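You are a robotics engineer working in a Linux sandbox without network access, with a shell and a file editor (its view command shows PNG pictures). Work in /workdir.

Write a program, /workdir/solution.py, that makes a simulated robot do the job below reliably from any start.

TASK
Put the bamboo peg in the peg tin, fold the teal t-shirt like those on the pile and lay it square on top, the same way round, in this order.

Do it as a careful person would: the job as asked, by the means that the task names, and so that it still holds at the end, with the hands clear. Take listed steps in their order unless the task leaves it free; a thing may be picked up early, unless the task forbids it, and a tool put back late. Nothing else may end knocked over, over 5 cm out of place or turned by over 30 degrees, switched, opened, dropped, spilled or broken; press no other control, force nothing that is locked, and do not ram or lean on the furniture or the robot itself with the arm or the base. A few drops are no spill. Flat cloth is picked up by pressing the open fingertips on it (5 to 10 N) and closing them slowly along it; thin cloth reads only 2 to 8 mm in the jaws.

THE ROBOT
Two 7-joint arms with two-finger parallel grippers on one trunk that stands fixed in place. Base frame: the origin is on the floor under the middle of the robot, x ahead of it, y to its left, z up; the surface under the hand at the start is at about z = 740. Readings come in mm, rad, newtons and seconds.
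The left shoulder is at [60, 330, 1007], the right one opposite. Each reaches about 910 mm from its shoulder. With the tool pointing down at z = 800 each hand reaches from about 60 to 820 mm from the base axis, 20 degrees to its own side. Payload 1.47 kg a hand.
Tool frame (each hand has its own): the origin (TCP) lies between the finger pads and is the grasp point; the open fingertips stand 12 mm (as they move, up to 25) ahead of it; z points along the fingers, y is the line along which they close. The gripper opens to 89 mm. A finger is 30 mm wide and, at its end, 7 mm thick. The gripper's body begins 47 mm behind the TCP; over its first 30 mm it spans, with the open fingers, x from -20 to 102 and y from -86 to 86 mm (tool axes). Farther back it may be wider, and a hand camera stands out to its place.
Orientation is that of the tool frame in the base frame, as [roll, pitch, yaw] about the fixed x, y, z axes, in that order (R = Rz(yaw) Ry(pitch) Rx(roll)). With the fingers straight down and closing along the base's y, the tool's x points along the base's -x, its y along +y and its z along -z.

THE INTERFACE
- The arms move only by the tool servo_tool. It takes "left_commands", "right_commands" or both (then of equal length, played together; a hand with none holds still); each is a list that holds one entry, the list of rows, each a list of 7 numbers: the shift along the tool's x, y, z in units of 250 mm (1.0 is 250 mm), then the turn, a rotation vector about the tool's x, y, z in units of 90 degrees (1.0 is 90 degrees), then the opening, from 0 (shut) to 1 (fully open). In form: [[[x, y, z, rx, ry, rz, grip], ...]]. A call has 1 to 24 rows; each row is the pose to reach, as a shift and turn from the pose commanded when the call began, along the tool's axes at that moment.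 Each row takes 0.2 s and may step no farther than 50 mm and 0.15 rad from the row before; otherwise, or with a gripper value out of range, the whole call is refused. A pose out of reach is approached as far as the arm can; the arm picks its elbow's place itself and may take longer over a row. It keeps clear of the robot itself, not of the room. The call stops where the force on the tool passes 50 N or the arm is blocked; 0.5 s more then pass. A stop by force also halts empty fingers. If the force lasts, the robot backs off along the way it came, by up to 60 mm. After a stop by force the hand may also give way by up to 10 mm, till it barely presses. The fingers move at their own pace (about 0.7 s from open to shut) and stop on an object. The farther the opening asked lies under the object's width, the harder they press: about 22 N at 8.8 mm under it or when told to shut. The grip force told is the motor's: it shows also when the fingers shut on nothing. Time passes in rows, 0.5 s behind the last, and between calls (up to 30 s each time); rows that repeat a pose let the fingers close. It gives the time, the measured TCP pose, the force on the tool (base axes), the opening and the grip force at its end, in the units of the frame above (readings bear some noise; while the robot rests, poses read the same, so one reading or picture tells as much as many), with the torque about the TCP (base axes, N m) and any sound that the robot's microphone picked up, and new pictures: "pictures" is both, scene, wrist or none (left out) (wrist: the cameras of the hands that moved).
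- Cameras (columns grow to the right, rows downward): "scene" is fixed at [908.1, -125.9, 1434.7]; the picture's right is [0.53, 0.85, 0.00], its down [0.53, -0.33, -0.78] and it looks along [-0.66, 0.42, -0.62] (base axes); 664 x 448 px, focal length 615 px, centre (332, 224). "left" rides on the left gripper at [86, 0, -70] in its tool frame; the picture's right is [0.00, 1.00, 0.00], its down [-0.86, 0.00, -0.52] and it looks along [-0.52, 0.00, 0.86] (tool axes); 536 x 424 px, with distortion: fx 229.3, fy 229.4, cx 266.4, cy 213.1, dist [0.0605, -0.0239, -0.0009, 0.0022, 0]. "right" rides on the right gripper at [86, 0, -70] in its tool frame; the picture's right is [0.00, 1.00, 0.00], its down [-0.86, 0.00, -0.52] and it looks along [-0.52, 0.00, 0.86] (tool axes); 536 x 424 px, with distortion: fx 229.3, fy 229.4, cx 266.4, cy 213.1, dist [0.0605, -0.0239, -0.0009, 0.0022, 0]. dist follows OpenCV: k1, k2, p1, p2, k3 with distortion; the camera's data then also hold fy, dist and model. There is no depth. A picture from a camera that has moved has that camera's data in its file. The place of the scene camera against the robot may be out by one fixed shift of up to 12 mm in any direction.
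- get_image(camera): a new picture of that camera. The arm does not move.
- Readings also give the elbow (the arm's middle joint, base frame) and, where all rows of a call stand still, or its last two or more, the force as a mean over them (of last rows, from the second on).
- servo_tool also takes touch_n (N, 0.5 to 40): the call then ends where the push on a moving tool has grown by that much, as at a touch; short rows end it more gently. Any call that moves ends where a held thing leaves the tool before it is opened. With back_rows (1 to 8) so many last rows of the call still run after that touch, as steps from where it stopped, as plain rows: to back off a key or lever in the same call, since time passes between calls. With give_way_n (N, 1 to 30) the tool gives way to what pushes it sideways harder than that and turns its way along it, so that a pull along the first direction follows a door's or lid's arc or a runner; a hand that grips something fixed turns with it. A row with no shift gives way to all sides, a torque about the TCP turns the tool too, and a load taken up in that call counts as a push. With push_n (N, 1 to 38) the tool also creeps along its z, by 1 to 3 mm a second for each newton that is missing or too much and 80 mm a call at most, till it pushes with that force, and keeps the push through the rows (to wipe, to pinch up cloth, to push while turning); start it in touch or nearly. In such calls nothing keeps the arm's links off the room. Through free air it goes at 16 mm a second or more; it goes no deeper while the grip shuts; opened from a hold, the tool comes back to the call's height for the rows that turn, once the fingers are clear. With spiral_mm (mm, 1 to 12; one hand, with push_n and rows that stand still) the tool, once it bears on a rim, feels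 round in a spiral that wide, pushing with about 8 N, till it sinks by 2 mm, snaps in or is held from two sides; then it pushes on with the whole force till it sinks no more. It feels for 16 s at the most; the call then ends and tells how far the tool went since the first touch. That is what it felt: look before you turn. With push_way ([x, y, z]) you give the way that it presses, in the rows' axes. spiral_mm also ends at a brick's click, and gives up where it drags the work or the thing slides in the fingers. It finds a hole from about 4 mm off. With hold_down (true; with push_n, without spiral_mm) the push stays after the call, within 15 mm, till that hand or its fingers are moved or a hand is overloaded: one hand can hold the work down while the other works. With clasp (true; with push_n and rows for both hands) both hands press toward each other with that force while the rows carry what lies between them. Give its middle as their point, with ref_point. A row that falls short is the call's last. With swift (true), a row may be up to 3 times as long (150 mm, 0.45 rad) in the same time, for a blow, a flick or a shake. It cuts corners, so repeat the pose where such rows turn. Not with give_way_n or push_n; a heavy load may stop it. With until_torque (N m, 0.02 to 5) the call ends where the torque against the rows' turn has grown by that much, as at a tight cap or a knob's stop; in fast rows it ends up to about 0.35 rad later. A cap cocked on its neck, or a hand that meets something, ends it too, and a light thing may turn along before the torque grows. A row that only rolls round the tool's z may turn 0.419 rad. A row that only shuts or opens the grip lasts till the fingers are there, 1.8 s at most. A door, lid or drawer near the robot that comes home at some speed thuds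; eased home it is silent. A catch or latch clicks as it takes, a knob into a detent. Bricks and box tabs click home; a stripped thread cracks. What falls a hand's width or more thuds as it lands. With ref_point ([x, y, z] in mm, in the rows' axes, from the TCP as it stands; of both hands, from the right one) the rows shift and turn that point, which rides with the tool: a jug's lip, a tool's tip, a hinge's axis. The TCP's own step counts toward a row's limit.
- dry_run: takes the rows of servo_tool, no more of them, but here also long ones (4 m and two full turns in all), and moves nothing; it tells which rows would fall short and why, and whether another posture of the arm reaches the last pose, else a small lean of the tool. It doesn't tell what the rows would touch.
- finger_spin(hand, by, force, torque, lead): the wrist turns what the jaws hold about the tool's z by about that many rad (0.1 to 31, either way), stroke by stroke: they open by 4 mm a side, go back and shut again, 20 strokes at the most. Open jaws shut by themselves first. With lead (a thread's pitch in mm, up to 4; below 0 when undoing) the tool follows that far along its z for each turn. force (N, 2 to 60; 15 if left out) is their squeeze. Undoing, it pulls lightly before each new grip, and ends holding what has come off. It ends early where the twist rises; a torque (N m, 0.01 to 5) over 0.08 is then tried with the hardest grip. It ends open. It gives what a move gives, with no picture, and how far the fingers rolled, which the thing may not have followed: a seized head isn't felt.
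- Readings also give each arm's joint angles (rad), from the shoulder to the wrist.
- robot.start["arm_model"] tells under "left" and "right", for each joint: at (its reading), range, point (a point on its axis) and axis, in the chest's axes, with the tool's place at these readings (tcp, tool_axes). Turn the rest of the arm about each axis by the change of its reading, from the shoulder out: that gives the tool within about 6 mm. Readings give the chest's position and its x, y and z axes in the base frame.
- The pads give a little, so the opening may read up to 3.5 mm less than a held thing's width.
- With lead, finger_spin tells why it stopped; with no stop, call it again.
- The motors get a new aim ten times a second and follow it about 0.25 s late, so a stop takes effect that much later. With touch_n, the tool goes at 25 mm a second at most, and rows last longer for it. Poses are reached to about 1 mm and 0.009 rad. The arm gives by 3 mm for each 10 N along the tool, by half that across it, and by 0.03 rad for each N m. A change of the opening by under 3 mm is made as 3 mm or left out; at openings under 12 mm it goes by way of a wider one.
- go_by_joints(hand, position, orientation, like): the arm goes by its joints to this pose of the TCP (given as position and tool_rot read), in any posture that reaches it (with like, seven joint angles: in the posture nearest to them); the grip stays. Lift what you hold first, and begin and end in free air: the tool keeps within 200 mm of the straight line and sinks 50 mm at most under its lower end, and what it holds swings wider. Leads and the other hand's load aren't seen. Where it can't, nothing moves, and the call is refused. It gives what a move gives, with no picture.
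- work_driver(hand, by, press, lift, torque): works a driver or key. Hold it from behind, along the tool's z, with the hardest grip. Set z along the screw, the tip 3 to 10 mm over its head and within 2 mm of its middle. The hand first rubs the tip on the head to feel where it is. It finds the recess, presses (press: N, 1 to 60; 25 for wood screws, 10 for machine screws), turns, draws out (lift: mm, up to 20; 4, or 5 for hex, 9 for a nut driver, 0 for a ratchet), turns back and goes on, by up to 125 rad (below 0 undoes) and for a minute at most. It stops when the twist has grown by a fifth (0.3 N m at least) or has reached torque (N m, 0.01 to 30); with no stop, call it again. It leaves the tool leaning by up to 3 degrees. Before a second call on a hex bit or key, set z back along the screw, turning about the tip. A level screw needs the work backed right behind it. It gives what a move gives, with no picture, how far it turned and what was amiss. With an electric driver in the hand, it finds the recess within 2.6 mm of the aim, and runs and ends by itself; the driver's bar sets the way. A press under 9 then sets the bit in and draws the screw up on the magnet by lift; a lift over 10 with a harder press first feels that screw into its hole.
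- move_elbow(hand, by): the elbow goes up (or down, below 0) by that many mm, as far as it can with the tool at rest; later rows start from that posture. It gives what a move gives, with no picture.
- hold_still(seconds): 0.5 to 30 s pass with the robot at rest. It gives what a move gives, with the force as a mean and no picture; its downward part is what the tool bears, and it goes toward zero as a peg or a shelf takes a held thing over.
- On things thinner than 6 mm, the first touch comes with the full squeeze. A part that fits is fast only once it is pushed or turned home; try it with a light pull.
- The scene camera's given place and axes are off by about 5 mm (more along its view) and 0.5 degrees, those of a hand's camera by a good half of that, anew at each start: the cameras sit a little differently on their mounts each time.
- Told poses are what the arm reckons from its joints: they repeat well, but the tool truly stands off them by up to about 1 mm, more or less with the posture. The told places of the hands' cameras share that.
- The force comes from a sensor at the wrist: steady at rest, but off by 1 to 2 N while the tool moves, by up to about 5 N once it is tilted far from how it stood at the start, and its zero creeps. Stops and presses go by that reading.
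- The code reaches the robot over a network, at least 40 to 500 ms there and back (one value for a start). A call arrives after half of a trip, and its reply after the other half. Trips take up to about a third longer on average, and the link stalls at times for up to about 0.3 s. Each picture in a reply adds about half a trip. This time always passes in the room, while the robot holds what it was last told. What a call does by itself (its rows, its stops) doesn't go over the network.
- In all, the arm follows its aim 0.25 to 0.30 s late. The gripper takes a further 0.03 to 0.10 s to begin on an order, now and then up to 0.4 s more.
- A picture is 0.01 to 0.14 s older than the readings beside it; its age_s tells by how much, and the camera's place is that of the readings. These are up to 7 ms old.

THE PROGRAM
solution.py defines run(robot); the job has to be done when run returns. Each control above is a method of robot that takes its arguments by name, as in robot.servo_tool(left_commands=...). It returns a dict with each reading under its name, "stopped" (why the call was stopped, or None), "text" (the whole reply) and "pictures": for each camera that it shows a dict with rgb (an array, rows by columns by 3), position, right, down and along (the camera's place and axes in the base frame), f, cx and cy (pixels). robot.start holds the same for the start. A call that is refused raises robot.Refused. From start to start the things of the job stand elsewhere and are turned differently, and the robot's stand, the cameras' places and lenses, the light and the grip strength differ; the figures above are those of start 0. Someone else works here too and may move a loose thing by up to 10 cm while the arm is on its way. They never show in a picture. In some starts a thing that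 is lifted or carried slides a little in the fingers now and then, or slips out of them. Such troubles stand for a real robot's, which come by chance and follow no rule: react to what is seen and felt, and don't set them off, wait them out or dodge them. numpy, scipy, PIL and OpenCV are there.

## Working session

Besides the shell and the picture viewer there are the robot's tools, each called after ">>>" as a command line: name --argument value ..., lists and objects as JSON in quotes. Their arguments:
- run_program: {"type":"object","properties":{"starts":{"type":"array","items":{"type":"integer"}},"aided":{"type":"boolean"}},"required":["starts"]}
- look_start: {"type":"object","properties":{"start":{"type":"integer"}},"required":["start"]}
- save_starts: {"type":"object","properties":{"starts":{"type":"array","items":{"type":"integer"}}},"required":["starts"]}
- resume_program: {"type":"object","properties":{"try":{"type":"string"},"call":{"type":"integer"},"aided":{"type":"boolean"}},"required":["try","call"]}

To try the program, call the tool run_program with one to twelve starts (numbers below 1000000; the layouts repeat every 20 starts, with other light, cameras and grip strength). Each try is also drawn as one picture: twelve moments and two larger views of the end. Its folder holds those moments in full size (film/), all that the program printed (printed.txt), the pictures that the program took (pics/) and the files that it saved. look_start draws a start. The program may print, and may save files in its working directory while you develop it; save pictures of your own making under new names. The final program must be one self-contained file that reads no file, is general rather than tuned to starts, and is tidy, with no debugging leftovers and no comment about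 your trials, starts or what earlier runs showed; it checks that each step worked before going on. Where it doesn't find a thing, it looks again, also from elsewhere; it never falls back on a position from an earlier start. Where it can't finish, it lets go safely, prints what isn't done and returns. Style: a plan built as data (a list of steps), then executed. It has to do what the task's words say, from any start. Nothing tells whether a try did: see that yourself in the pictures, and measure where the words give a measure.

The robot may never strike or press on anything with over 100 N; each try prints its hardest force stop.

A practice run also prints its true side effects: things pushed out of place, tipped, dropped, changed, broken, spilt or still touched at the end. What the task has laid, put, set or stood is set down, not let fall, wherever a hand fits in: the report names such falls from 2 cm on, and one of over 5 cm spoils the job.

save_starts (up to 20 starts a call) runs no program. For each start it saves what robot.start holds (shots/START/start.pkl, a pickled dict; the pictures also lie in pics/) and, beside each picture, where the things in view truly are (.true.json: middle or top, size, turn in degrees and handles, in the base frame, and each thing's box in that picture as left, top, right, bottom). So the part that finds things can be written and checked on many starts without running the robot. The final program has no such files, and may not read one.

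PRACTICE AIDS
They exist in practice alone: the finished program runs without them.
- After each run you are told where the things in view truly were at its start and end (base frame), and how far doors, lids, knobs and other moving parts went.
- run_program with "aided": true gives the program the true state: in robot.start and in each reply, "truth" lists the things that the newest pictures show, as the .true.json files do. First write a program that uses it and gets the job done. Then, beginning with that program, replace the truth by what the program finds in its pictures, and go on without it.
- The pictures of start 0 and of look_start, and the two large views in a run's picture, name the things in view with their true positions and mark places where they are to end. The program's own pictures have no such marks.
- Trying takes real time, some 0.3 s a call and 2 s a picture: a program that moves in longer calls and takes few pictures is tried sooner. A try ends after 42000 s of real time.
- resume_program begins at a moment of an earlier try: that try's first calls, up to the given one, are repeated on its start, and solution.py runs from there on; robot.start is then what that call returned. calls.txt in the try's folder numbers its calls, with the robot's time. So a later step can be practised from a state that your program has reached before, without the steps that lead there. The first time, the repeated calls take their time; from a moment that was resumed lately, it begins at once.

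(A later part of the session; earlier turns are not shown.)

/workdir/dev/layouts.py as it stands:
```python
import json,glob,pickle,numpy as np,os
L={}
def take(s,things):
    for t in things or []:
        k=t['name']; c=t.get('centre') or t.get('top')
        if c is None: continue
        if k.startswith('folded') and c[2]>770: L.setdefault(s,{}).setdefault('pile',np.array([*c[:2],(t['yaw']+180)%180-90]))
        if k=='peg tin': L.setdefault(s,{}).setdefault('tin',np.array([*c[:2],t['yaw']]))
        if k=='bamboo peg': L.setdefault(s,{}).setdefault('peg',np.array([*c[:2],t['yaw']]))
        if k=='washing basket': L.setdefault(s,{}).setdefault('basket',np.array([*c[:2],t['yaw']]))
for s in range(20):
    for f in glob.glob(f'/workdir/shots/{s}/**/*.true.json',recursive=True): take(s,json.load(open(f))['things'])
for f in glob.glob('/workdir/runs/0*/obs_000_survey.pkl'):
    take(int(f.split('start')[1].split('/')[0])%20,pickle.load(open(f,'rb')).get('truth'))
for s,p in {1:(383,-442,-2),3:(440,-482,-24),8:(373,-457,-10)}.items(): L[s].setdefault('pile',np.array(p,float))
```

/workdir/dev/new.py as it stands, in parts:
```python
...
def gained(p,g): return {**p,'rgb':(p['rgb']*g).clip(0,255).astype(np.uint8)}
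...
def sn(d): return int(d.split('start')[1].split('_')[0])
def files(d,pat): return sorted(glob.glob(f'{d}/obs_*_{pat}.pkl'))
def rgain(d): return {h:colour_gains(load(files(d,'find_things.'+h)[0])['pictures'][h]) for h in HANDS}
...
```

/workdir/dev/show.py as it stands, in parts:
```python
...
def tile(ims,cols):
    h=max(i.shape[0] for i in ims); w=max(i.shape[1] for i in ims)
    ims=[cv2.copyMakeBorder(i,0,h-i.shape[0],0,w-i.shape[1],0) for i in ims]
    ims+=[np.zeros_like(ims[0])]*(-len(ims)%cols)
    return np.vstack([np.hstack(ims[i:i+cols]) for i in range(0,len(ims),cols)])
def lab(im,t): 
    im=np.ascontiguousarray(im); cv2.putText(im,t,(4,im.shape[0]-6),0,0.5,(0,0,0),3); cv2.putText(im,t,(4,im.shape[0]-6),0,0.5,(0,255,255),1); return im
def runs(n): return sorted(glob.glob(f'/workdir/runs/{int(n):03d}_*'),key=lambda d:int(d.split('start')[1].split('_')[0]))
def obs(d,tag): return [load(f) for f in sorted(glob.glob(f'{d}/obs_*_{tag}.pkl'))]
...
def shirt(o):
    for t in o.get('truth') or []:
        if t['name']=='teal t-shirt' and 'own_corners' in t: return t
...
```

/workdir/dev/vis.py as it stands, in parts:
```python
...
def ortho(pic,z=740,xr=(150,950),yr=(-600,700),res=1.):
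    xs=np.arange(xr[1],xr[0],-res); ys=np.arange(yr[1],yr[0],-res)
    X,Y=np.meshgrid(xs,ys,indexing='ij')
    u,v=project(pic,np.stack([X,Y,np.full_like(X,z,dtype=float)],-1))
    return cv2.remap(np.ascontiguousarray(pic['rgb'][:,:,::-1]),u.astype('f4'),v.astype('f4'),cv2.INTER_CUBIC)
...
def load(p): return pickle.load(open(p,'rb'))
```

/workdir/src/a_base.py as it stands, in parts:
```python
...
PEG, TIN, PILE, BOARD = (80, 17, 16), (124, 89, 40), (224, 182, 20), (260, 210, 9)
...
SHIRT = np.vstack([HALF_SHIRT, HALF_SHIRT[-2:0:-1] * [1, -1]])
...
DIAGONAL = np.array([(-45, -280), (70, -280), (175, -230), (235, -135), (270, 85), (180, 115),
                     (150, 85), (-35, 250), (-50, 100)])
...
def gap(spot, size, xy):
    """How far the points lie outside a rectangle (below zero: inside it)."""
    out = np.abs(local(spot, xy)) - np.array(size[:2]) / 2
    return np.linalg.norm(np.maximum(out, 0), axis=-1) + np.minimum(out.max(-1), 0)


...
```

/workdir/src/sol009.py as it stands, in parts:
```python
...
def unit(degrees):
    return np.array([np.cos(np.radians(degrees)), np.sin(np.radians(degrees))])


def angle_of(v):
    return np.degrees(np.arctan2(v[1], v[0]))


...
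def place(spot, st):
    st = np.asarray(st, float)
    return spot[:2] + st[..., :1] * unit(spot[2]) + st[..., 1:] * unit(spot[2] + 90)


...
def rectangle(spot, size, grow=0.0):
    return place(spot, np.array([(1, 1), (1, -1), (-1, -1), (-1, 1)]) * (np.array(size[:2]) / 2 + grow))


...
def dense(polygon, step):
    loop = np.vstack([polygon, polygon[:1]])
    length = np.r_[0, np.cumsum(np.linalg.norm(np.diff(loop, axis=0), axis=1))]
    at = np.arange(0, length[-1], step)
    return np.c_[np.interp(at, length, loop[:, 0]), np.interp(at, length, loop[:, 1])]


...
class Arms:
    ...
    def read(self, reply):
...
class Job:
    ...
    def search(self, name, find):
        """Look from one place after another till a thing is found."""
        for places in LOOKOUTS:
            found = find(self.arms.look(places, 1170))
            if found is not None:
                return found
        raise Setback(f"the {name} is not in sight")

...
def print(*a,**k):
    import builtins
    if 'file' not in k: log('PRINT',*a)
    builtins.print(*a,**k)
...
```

```bash
cd /workdir; python3 - <<'EOF'
exec(open('/workdir/dev/new.py').read())
import re
from layouts import L
ims=[]
for d in runs(9):
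    G=rgain(d); F=files(d,'lift_by_loose_end.right'); o=load(F[1]); S=np.array(shirt(o)['own_corners'][2][:2]); 
    R=Rotation.from_euler('xyz',o['right_tool_rot']).as_matrix(); yaw=angle_of(R[:,1])
    l=[x for x in open(d+'/log.txt') if 'lift_by_loose_end.pinch' in x][-1]; p=np.array(re.search(r'r:\[(.*?)\]',l).group(1).split(','),float)[:2]
    t=shirt(load(files(d,'catch_hanging_corner.left')[2])); C=np.array(t['own_corners'])-[430,-15,0]
    print(sn(d),'close dir',round(yaw%180),'pinch-S',p-S,'az H',round(angle_of(C[0])%360),'az s',round(angle_of(C[3])%360),'S',C[2])
    P=gained(o['pictures']['right'],G['right']); im=ortho(P,745,(int(S[0])-70,int(S[0])+70),(int(S[1])-50,int(S[1])+90),0.6)
    f=lambda q:(int((S[1]+90-q[1])/.6),int((S[0]+70-q[0])/.6))
    cv2.line(im,f(p+24*unit(yaw)),f(p-24*unit(yaw)),(0,0,255),1); cv2.circle(im,f(S),2,(0,255,255),-1); ims.append(lab(im,f'{sn(d)} az{round(angle_of(C[0])%360)}'))
cv2.imwrite('v/a.jpg',tile(ims,6))
for d in runs(8):
    if sn(d) in (216,236,240,245,249): continue
    S=np.array(shirt(obs(d,'survey')[0])['own_corners'][2][:2]); o=obs(d,'heap_close')[0]; C=np.array(shirt(obs(d,'hang2')[0])['own_corners'])-[430,-15,0]
    R=Rotation.from_euler('xyz',o['right_tool_rot']).as_matrix()
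    print(sn(d),round(angle_of(R[:,1])%180),np.array(o['right_position'][:2])-S,round(angle_of(C[0])%360),round(angle_of(C[3])%360))
EOF
```

```text
300 close dir 4 pinch-S [-4.  4.] az H 112 az s 318 S [   0.    2. 1473.]
301 close dir 2 pinch-S [-2.  3.] az H 128 az s 346 S [   0.   -4. 1470.]
304 close dir 180 pinch-S [-1.  3.] az H 217 az s 359 S [   1.  -10. 1472.]
305 close dir 2 pinch-S [0. 2.] az H 217 az s 353 S [   0.   -8. 1474.]
309 close dir 0 pinch-S [3. 2.] az H 263 az s 90 S [  -1.    2. 1472.]
310 close dir 0 pinch-S [-4.  2.] az H 103 az s 337 S [  -1.    0. 1476.]
313 close dir 180 pinch-S [3. 6.] az H 177 az s 2 S [  -1.   -5. 1479.]
315 close dir 1 pinch-S [-1.  0.] az H 144 az s 348 S [   0.   -9. 1471.]
316 close dir 178 pinch-S [0. 3.] az H 199 az s 8 S [   1.   -8. 1472.]
317 close dir 1 pinch-S [2. 2.] az H 205 az s 70 S [   1.    2. 1473.]
319 close dir 177 pinch-S [5. 6.] az H 252 az s 151 S [   0.   10. 1477.]
320 close dir 178 pinch-S [2. 1.] az H 169 az s 353 S [  -1.   -6. 1473.]
200 176 [-6.3 10.5] 177 20
201 177 [-3.9  4.8] 133 13
205 177 [0.5 6.3] 146 2
209 1 [1.8 4.2] 142 347
220 4 [3.7 4.5] 130 343
225 174 [-3.9  4.8] 227 49
229 2 [-4.6  2.5] 157 319
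```

View /workdir/v/a.jpg

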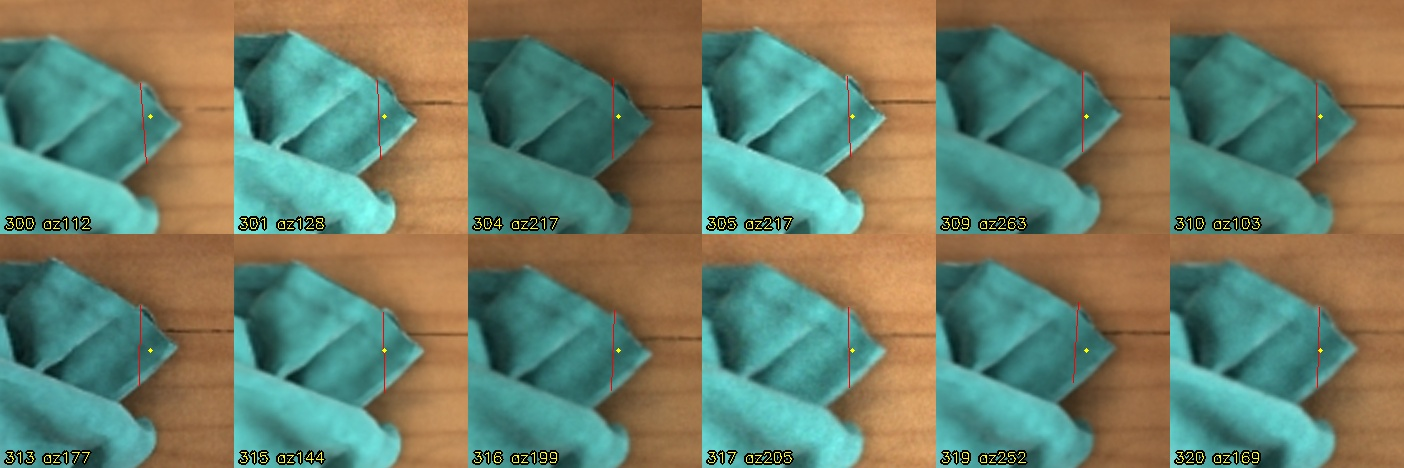

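```bash
cd /workdir; cat >> dev/layouts.py <<'EOF'
for s,p in {10:(372,-389,11),13:(371,-414,28),15:(369,-450,-18),17:(358,-377,9)}.items(): L[s].setdefault('pile',np.array(p,float))
EOF
python3 - <<'EOF'
exec(open('/workdir/dev/new.py').read())
from layouts import L
def fill(poly,step=14):
    g=np.moveaxis(np.mgrid[-300:500:step,-300:300:step],0,-1).reshape(-1,2).astype(float)
    return np.vstack([dense(poly,step),[p for p in g if cv2.pointPolygonTest(poly.astype('f4'),tuple(p),False)>0]])
ims=[]
BODY=np.c_[SHIRT[:,0],SHIRT[:,1].clip(-215,215)]
for s in range(20):
    l=L[s]; pile=l.get('pile',np.array([400,-450,0.])); tin=l['tin']
    def best(shape,wanted,rng,w):
        pts=fill(shape)
        def cost(spot):
            p=place(spot,pts); return 2*max(30-gap(tin,TIN,p).min(),0)**2+max(25-gap(pile,BOARD,p).min(),0)**2+abs(spot-wanted)@w+5*max(200-p[:,0].min(),0)**2
        sp=min((np.array(x,float) for x in itertools.product(*rng)),key=cost); p=place(sp,pts)
        return sp,gap(tin,TIN,p).min().round(),gap(pile,BOARD,p).min().round()
    a=best(DIAGONAL,(390,30,0),(range(270,471,20),range(-60,260,10),range(-60,21,10)),[2,.5,8])
    b=best(BODY,(235,0,4),(range(215,256,10),range(-60,260,8),range(-16,21,4)),[2,.5,8])
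    print(s,pile,tin,'D',*a,'flat',*b)
    if s in(2,4,6,7,11,12,13,14,19,8):
        im=np.full((300,450,3),255,'u1'); f=lambda P:np.array([[(500-p[1])/2.2,(780-p[0])/2.2] for p in P]).astype(np.int32)
        for P,c in((rectangle(pile,BOARD),(0,0,0)),(rectangle(pile,PILE),(0,90,0)),(rectangle(tin,TIN),(0,180,200)),(place(a[0],DIAGONAL),(255,0,0)),(place(b[0],SHIRT),(0,0,255)),([(180,-500),(180,500)],(0,0,0))): cv2.polylines(im,[f(P)],True,c,1)
        ims.append(lab(im,str(s)))
cv2.imwrite('v/a.jpg',tile(ims,4))
EOF
```

```text
0 [ 388. -375.  -23.] [ 519.  447. -115.] D [390.  70.   0.] 132.0 30.0 flat [235.  -4.   4.] 191.0 36.0
1 [ 383. -442.   -2.] [ 517.  337. -103.] D [390.  30.   0.] 75.0 86.0 flat [235.  -4.   4.] 85.0 126.0
2 [ 385. -335.   24.] [445. 389. -88.] D [350. 110.   0.] 33.0 32.0 flat [235.  28.   4.] 77.0 26.0
3 [ 440. -482.  -24.] [501. 314. -91.] D [390.  30.   0.] 47.0 83.0 flat [235.  -4.   4.] 55.0 123.0
4 [ 426. -201.   13.] [441. 375.  62.] D [470. 220. -50.] 24.0 25.0 flat [215.  84.   8.] 18.0 -4.0
5 [ 441. -375.   28.] [ 525.  398. -111.] D [390.  70.   0.] 98.0 30.0 flat [235.  -4.   4.] 143.0 50.0
6 [ 361. -297.   19.] [452. 324.  63.] D [450.  40.  20.] 36.0 21.0 flat [215.  36.   4.] 26.0 7.0
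7 [ 376. -360.   27.] [ 468.  387. -120.] D [390. 100.   0.] 33.0 27.0 flat [235.  12.   4.] 100.0 26.0
8 [ 373. -457.  -10.] [466. 277. -86.] D [390. -20.   0.] 34.0 45.0 flat [235. -36.   4.] 31.0 104.0
9 [ 373. -366.   16.] [ 491.  437. -128.] D [390.  80.   0.] 106.0 31.0 flat [235.  -4.   4.] 163.0 38.0
10 [ 372. -389.   11.] [446. 391.  83.] D [390.  40.   0.] 60.0 25.0 flat [235.  -4.   4.] 115.0 69.0
11 [ 408. -181.   28.] [508. 447. -63.] D [350. 250.   0.] 23.0 21.0 flat [225. 180.   0.] 29.0 25.0
12 [ 378. -201.    6.] [495. 388. -91.] D [290. 210. -10.] 34.0 25.0 flat [215. 132.   0.] 30.0 17.0
13 [ 371. -414.   28.] [433. 271.  84.] D [310.  20.   0.] 30.0 25.0 flat [235. -44.   4.] 34.0 22.0
14 [ 436. -206.   23.] [473. 401. -87.] D [310. 190.   0.] 28.0 24.0 flat [215. 124.   4.] 33.0 25.0
15 [ 369. -450.  -18.] [518. 280. -94.] D [390.  30.   0.] 32.0 78.0 flat [235.  -4.   4.] 33.0 120.0
16 [ 405. -344.  -21.] [490. 411. -97.] D [390. 100.   0.] 59.0 27.0 flat [235.  20.   4.] 117.0 26.0
17 [ 358. -377.    9.] [451. 374.  14.] D [390.  50.   0.] 43.0 25.0 flat [235.  -4.   4.] 99.0 59.0
18 [ 400. -450.    0.] [471. 378. -91.] D [390.  30.   0.] 74.0 95.0 flat [235.  -4.   4.] 101.0 134.0
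19 [ 412. -203.  -14.] [ 470.  362. -107.] D [470. 190. -60.] 25.0 6.0 flat [215. 132.   0.] -3.0 -9.0
```

View /workdir/v/a.jpg

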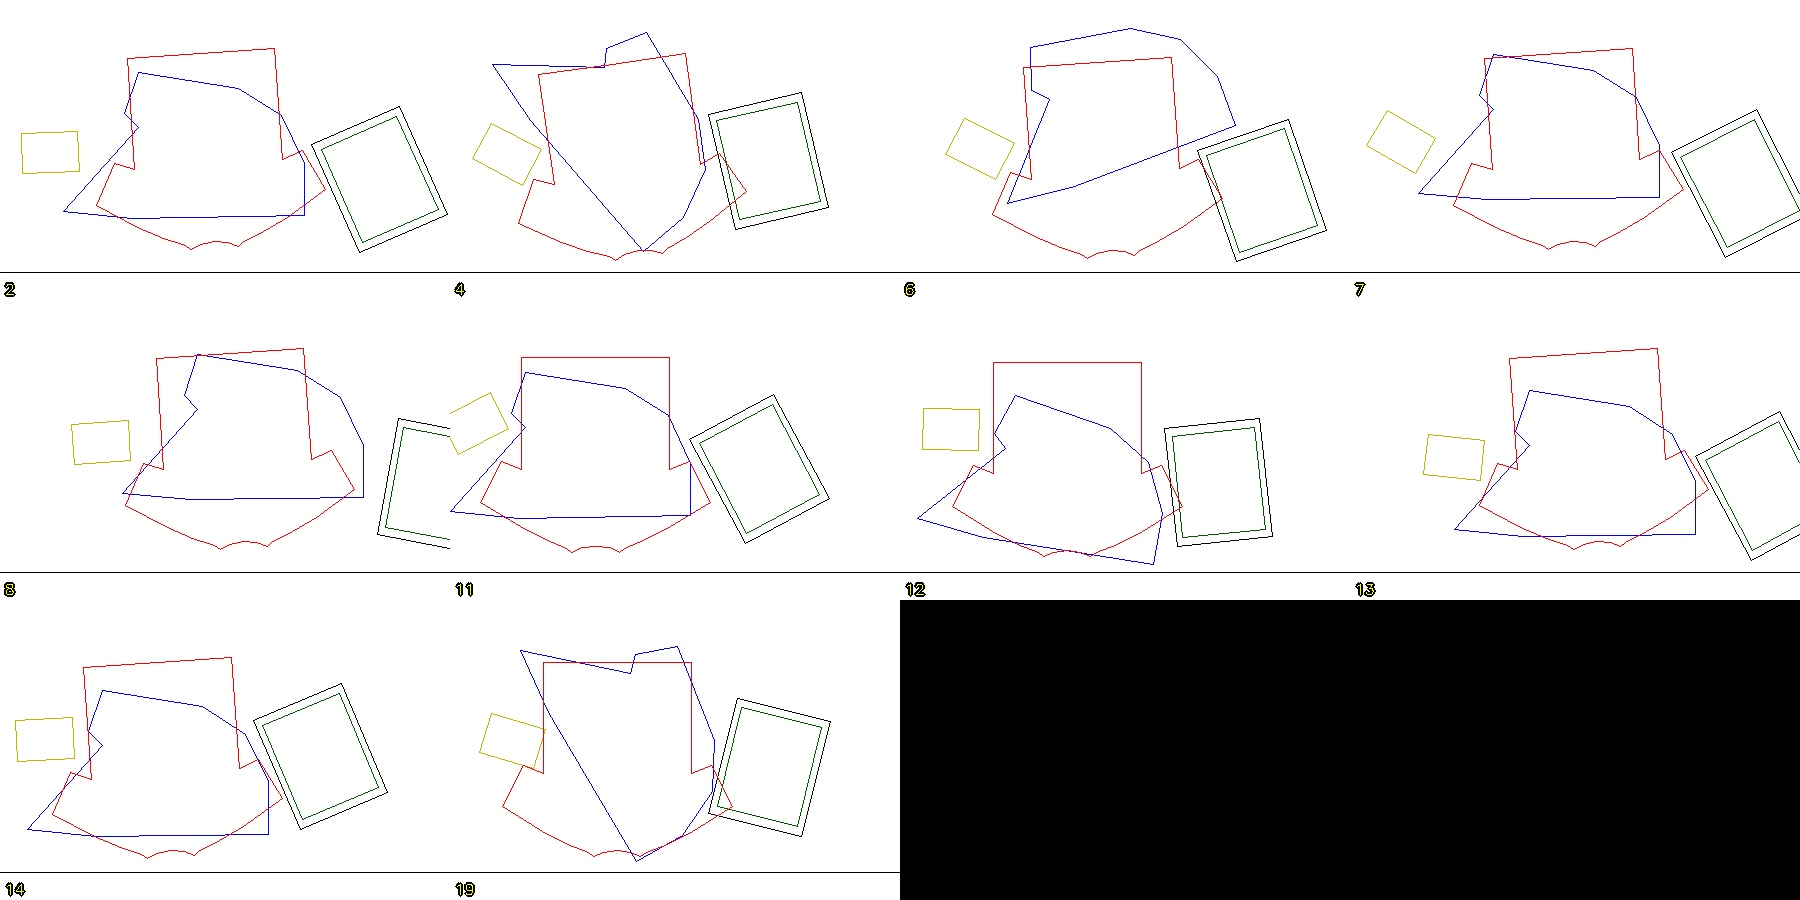

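```bash
cd /workdir; ls; ls src dev runs | head -120; wc -l src/*.py
```

```text
dev
lst.py
mont.py
pics
runs
shots
solution.py
src
start0
v
dev:
D.npy
common.py
e1.py
e2.py
e3.py
e4.py
e5.py
e6.py
fake.py
fake2.py
h1.py
kin.py
layouts.py
lib0.py
lib1.py
new.py
pre.py
see.py
show.py
things.py
vis.py

runs:
002_start4
003_start11
003_start4
003_start5
003_start9
004_start25
004_start29
004_start45
004_start49
004_start5
004_start65
004_start69
004_start85
004_start89
004_start9
005_start16
005_start19
005_start2
005_start22
005_start24
005_start25
005_start29
005_start36
005_start39
005_start4
005_start5
005_start9
006_start100
006_start101
006_start102
006_start103
006_start104
006_start105
006_start106
006_start107
006_start108
006_start109
007_start120
007_start121
007_start122
007_start123
007_start124
007_start125
007_start126
007_start127
007_start128
007_start129
007_start136
007_start140
008_start200
008_start201
008_start205
008_start209
008_start216
008_start220
008_start225
008_start229
008_start236
008_start240
008_start245
008_start249
009_start300
009_start301
009_start304
009_start305
009_start309
009_start310
009_start313
009_start315
009_start316
009_start317
009_start319
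009_start320
010_start317
011_start320

src:
a_base.py
b_steps.py
sol009.py
v009.py
z_dev.py
   601 src/a_base.py
   409 src/b_steps.py
  1087 src/sol009.py
     9 src/v009.py
    68 src/z_dev.py
  2174 total
```

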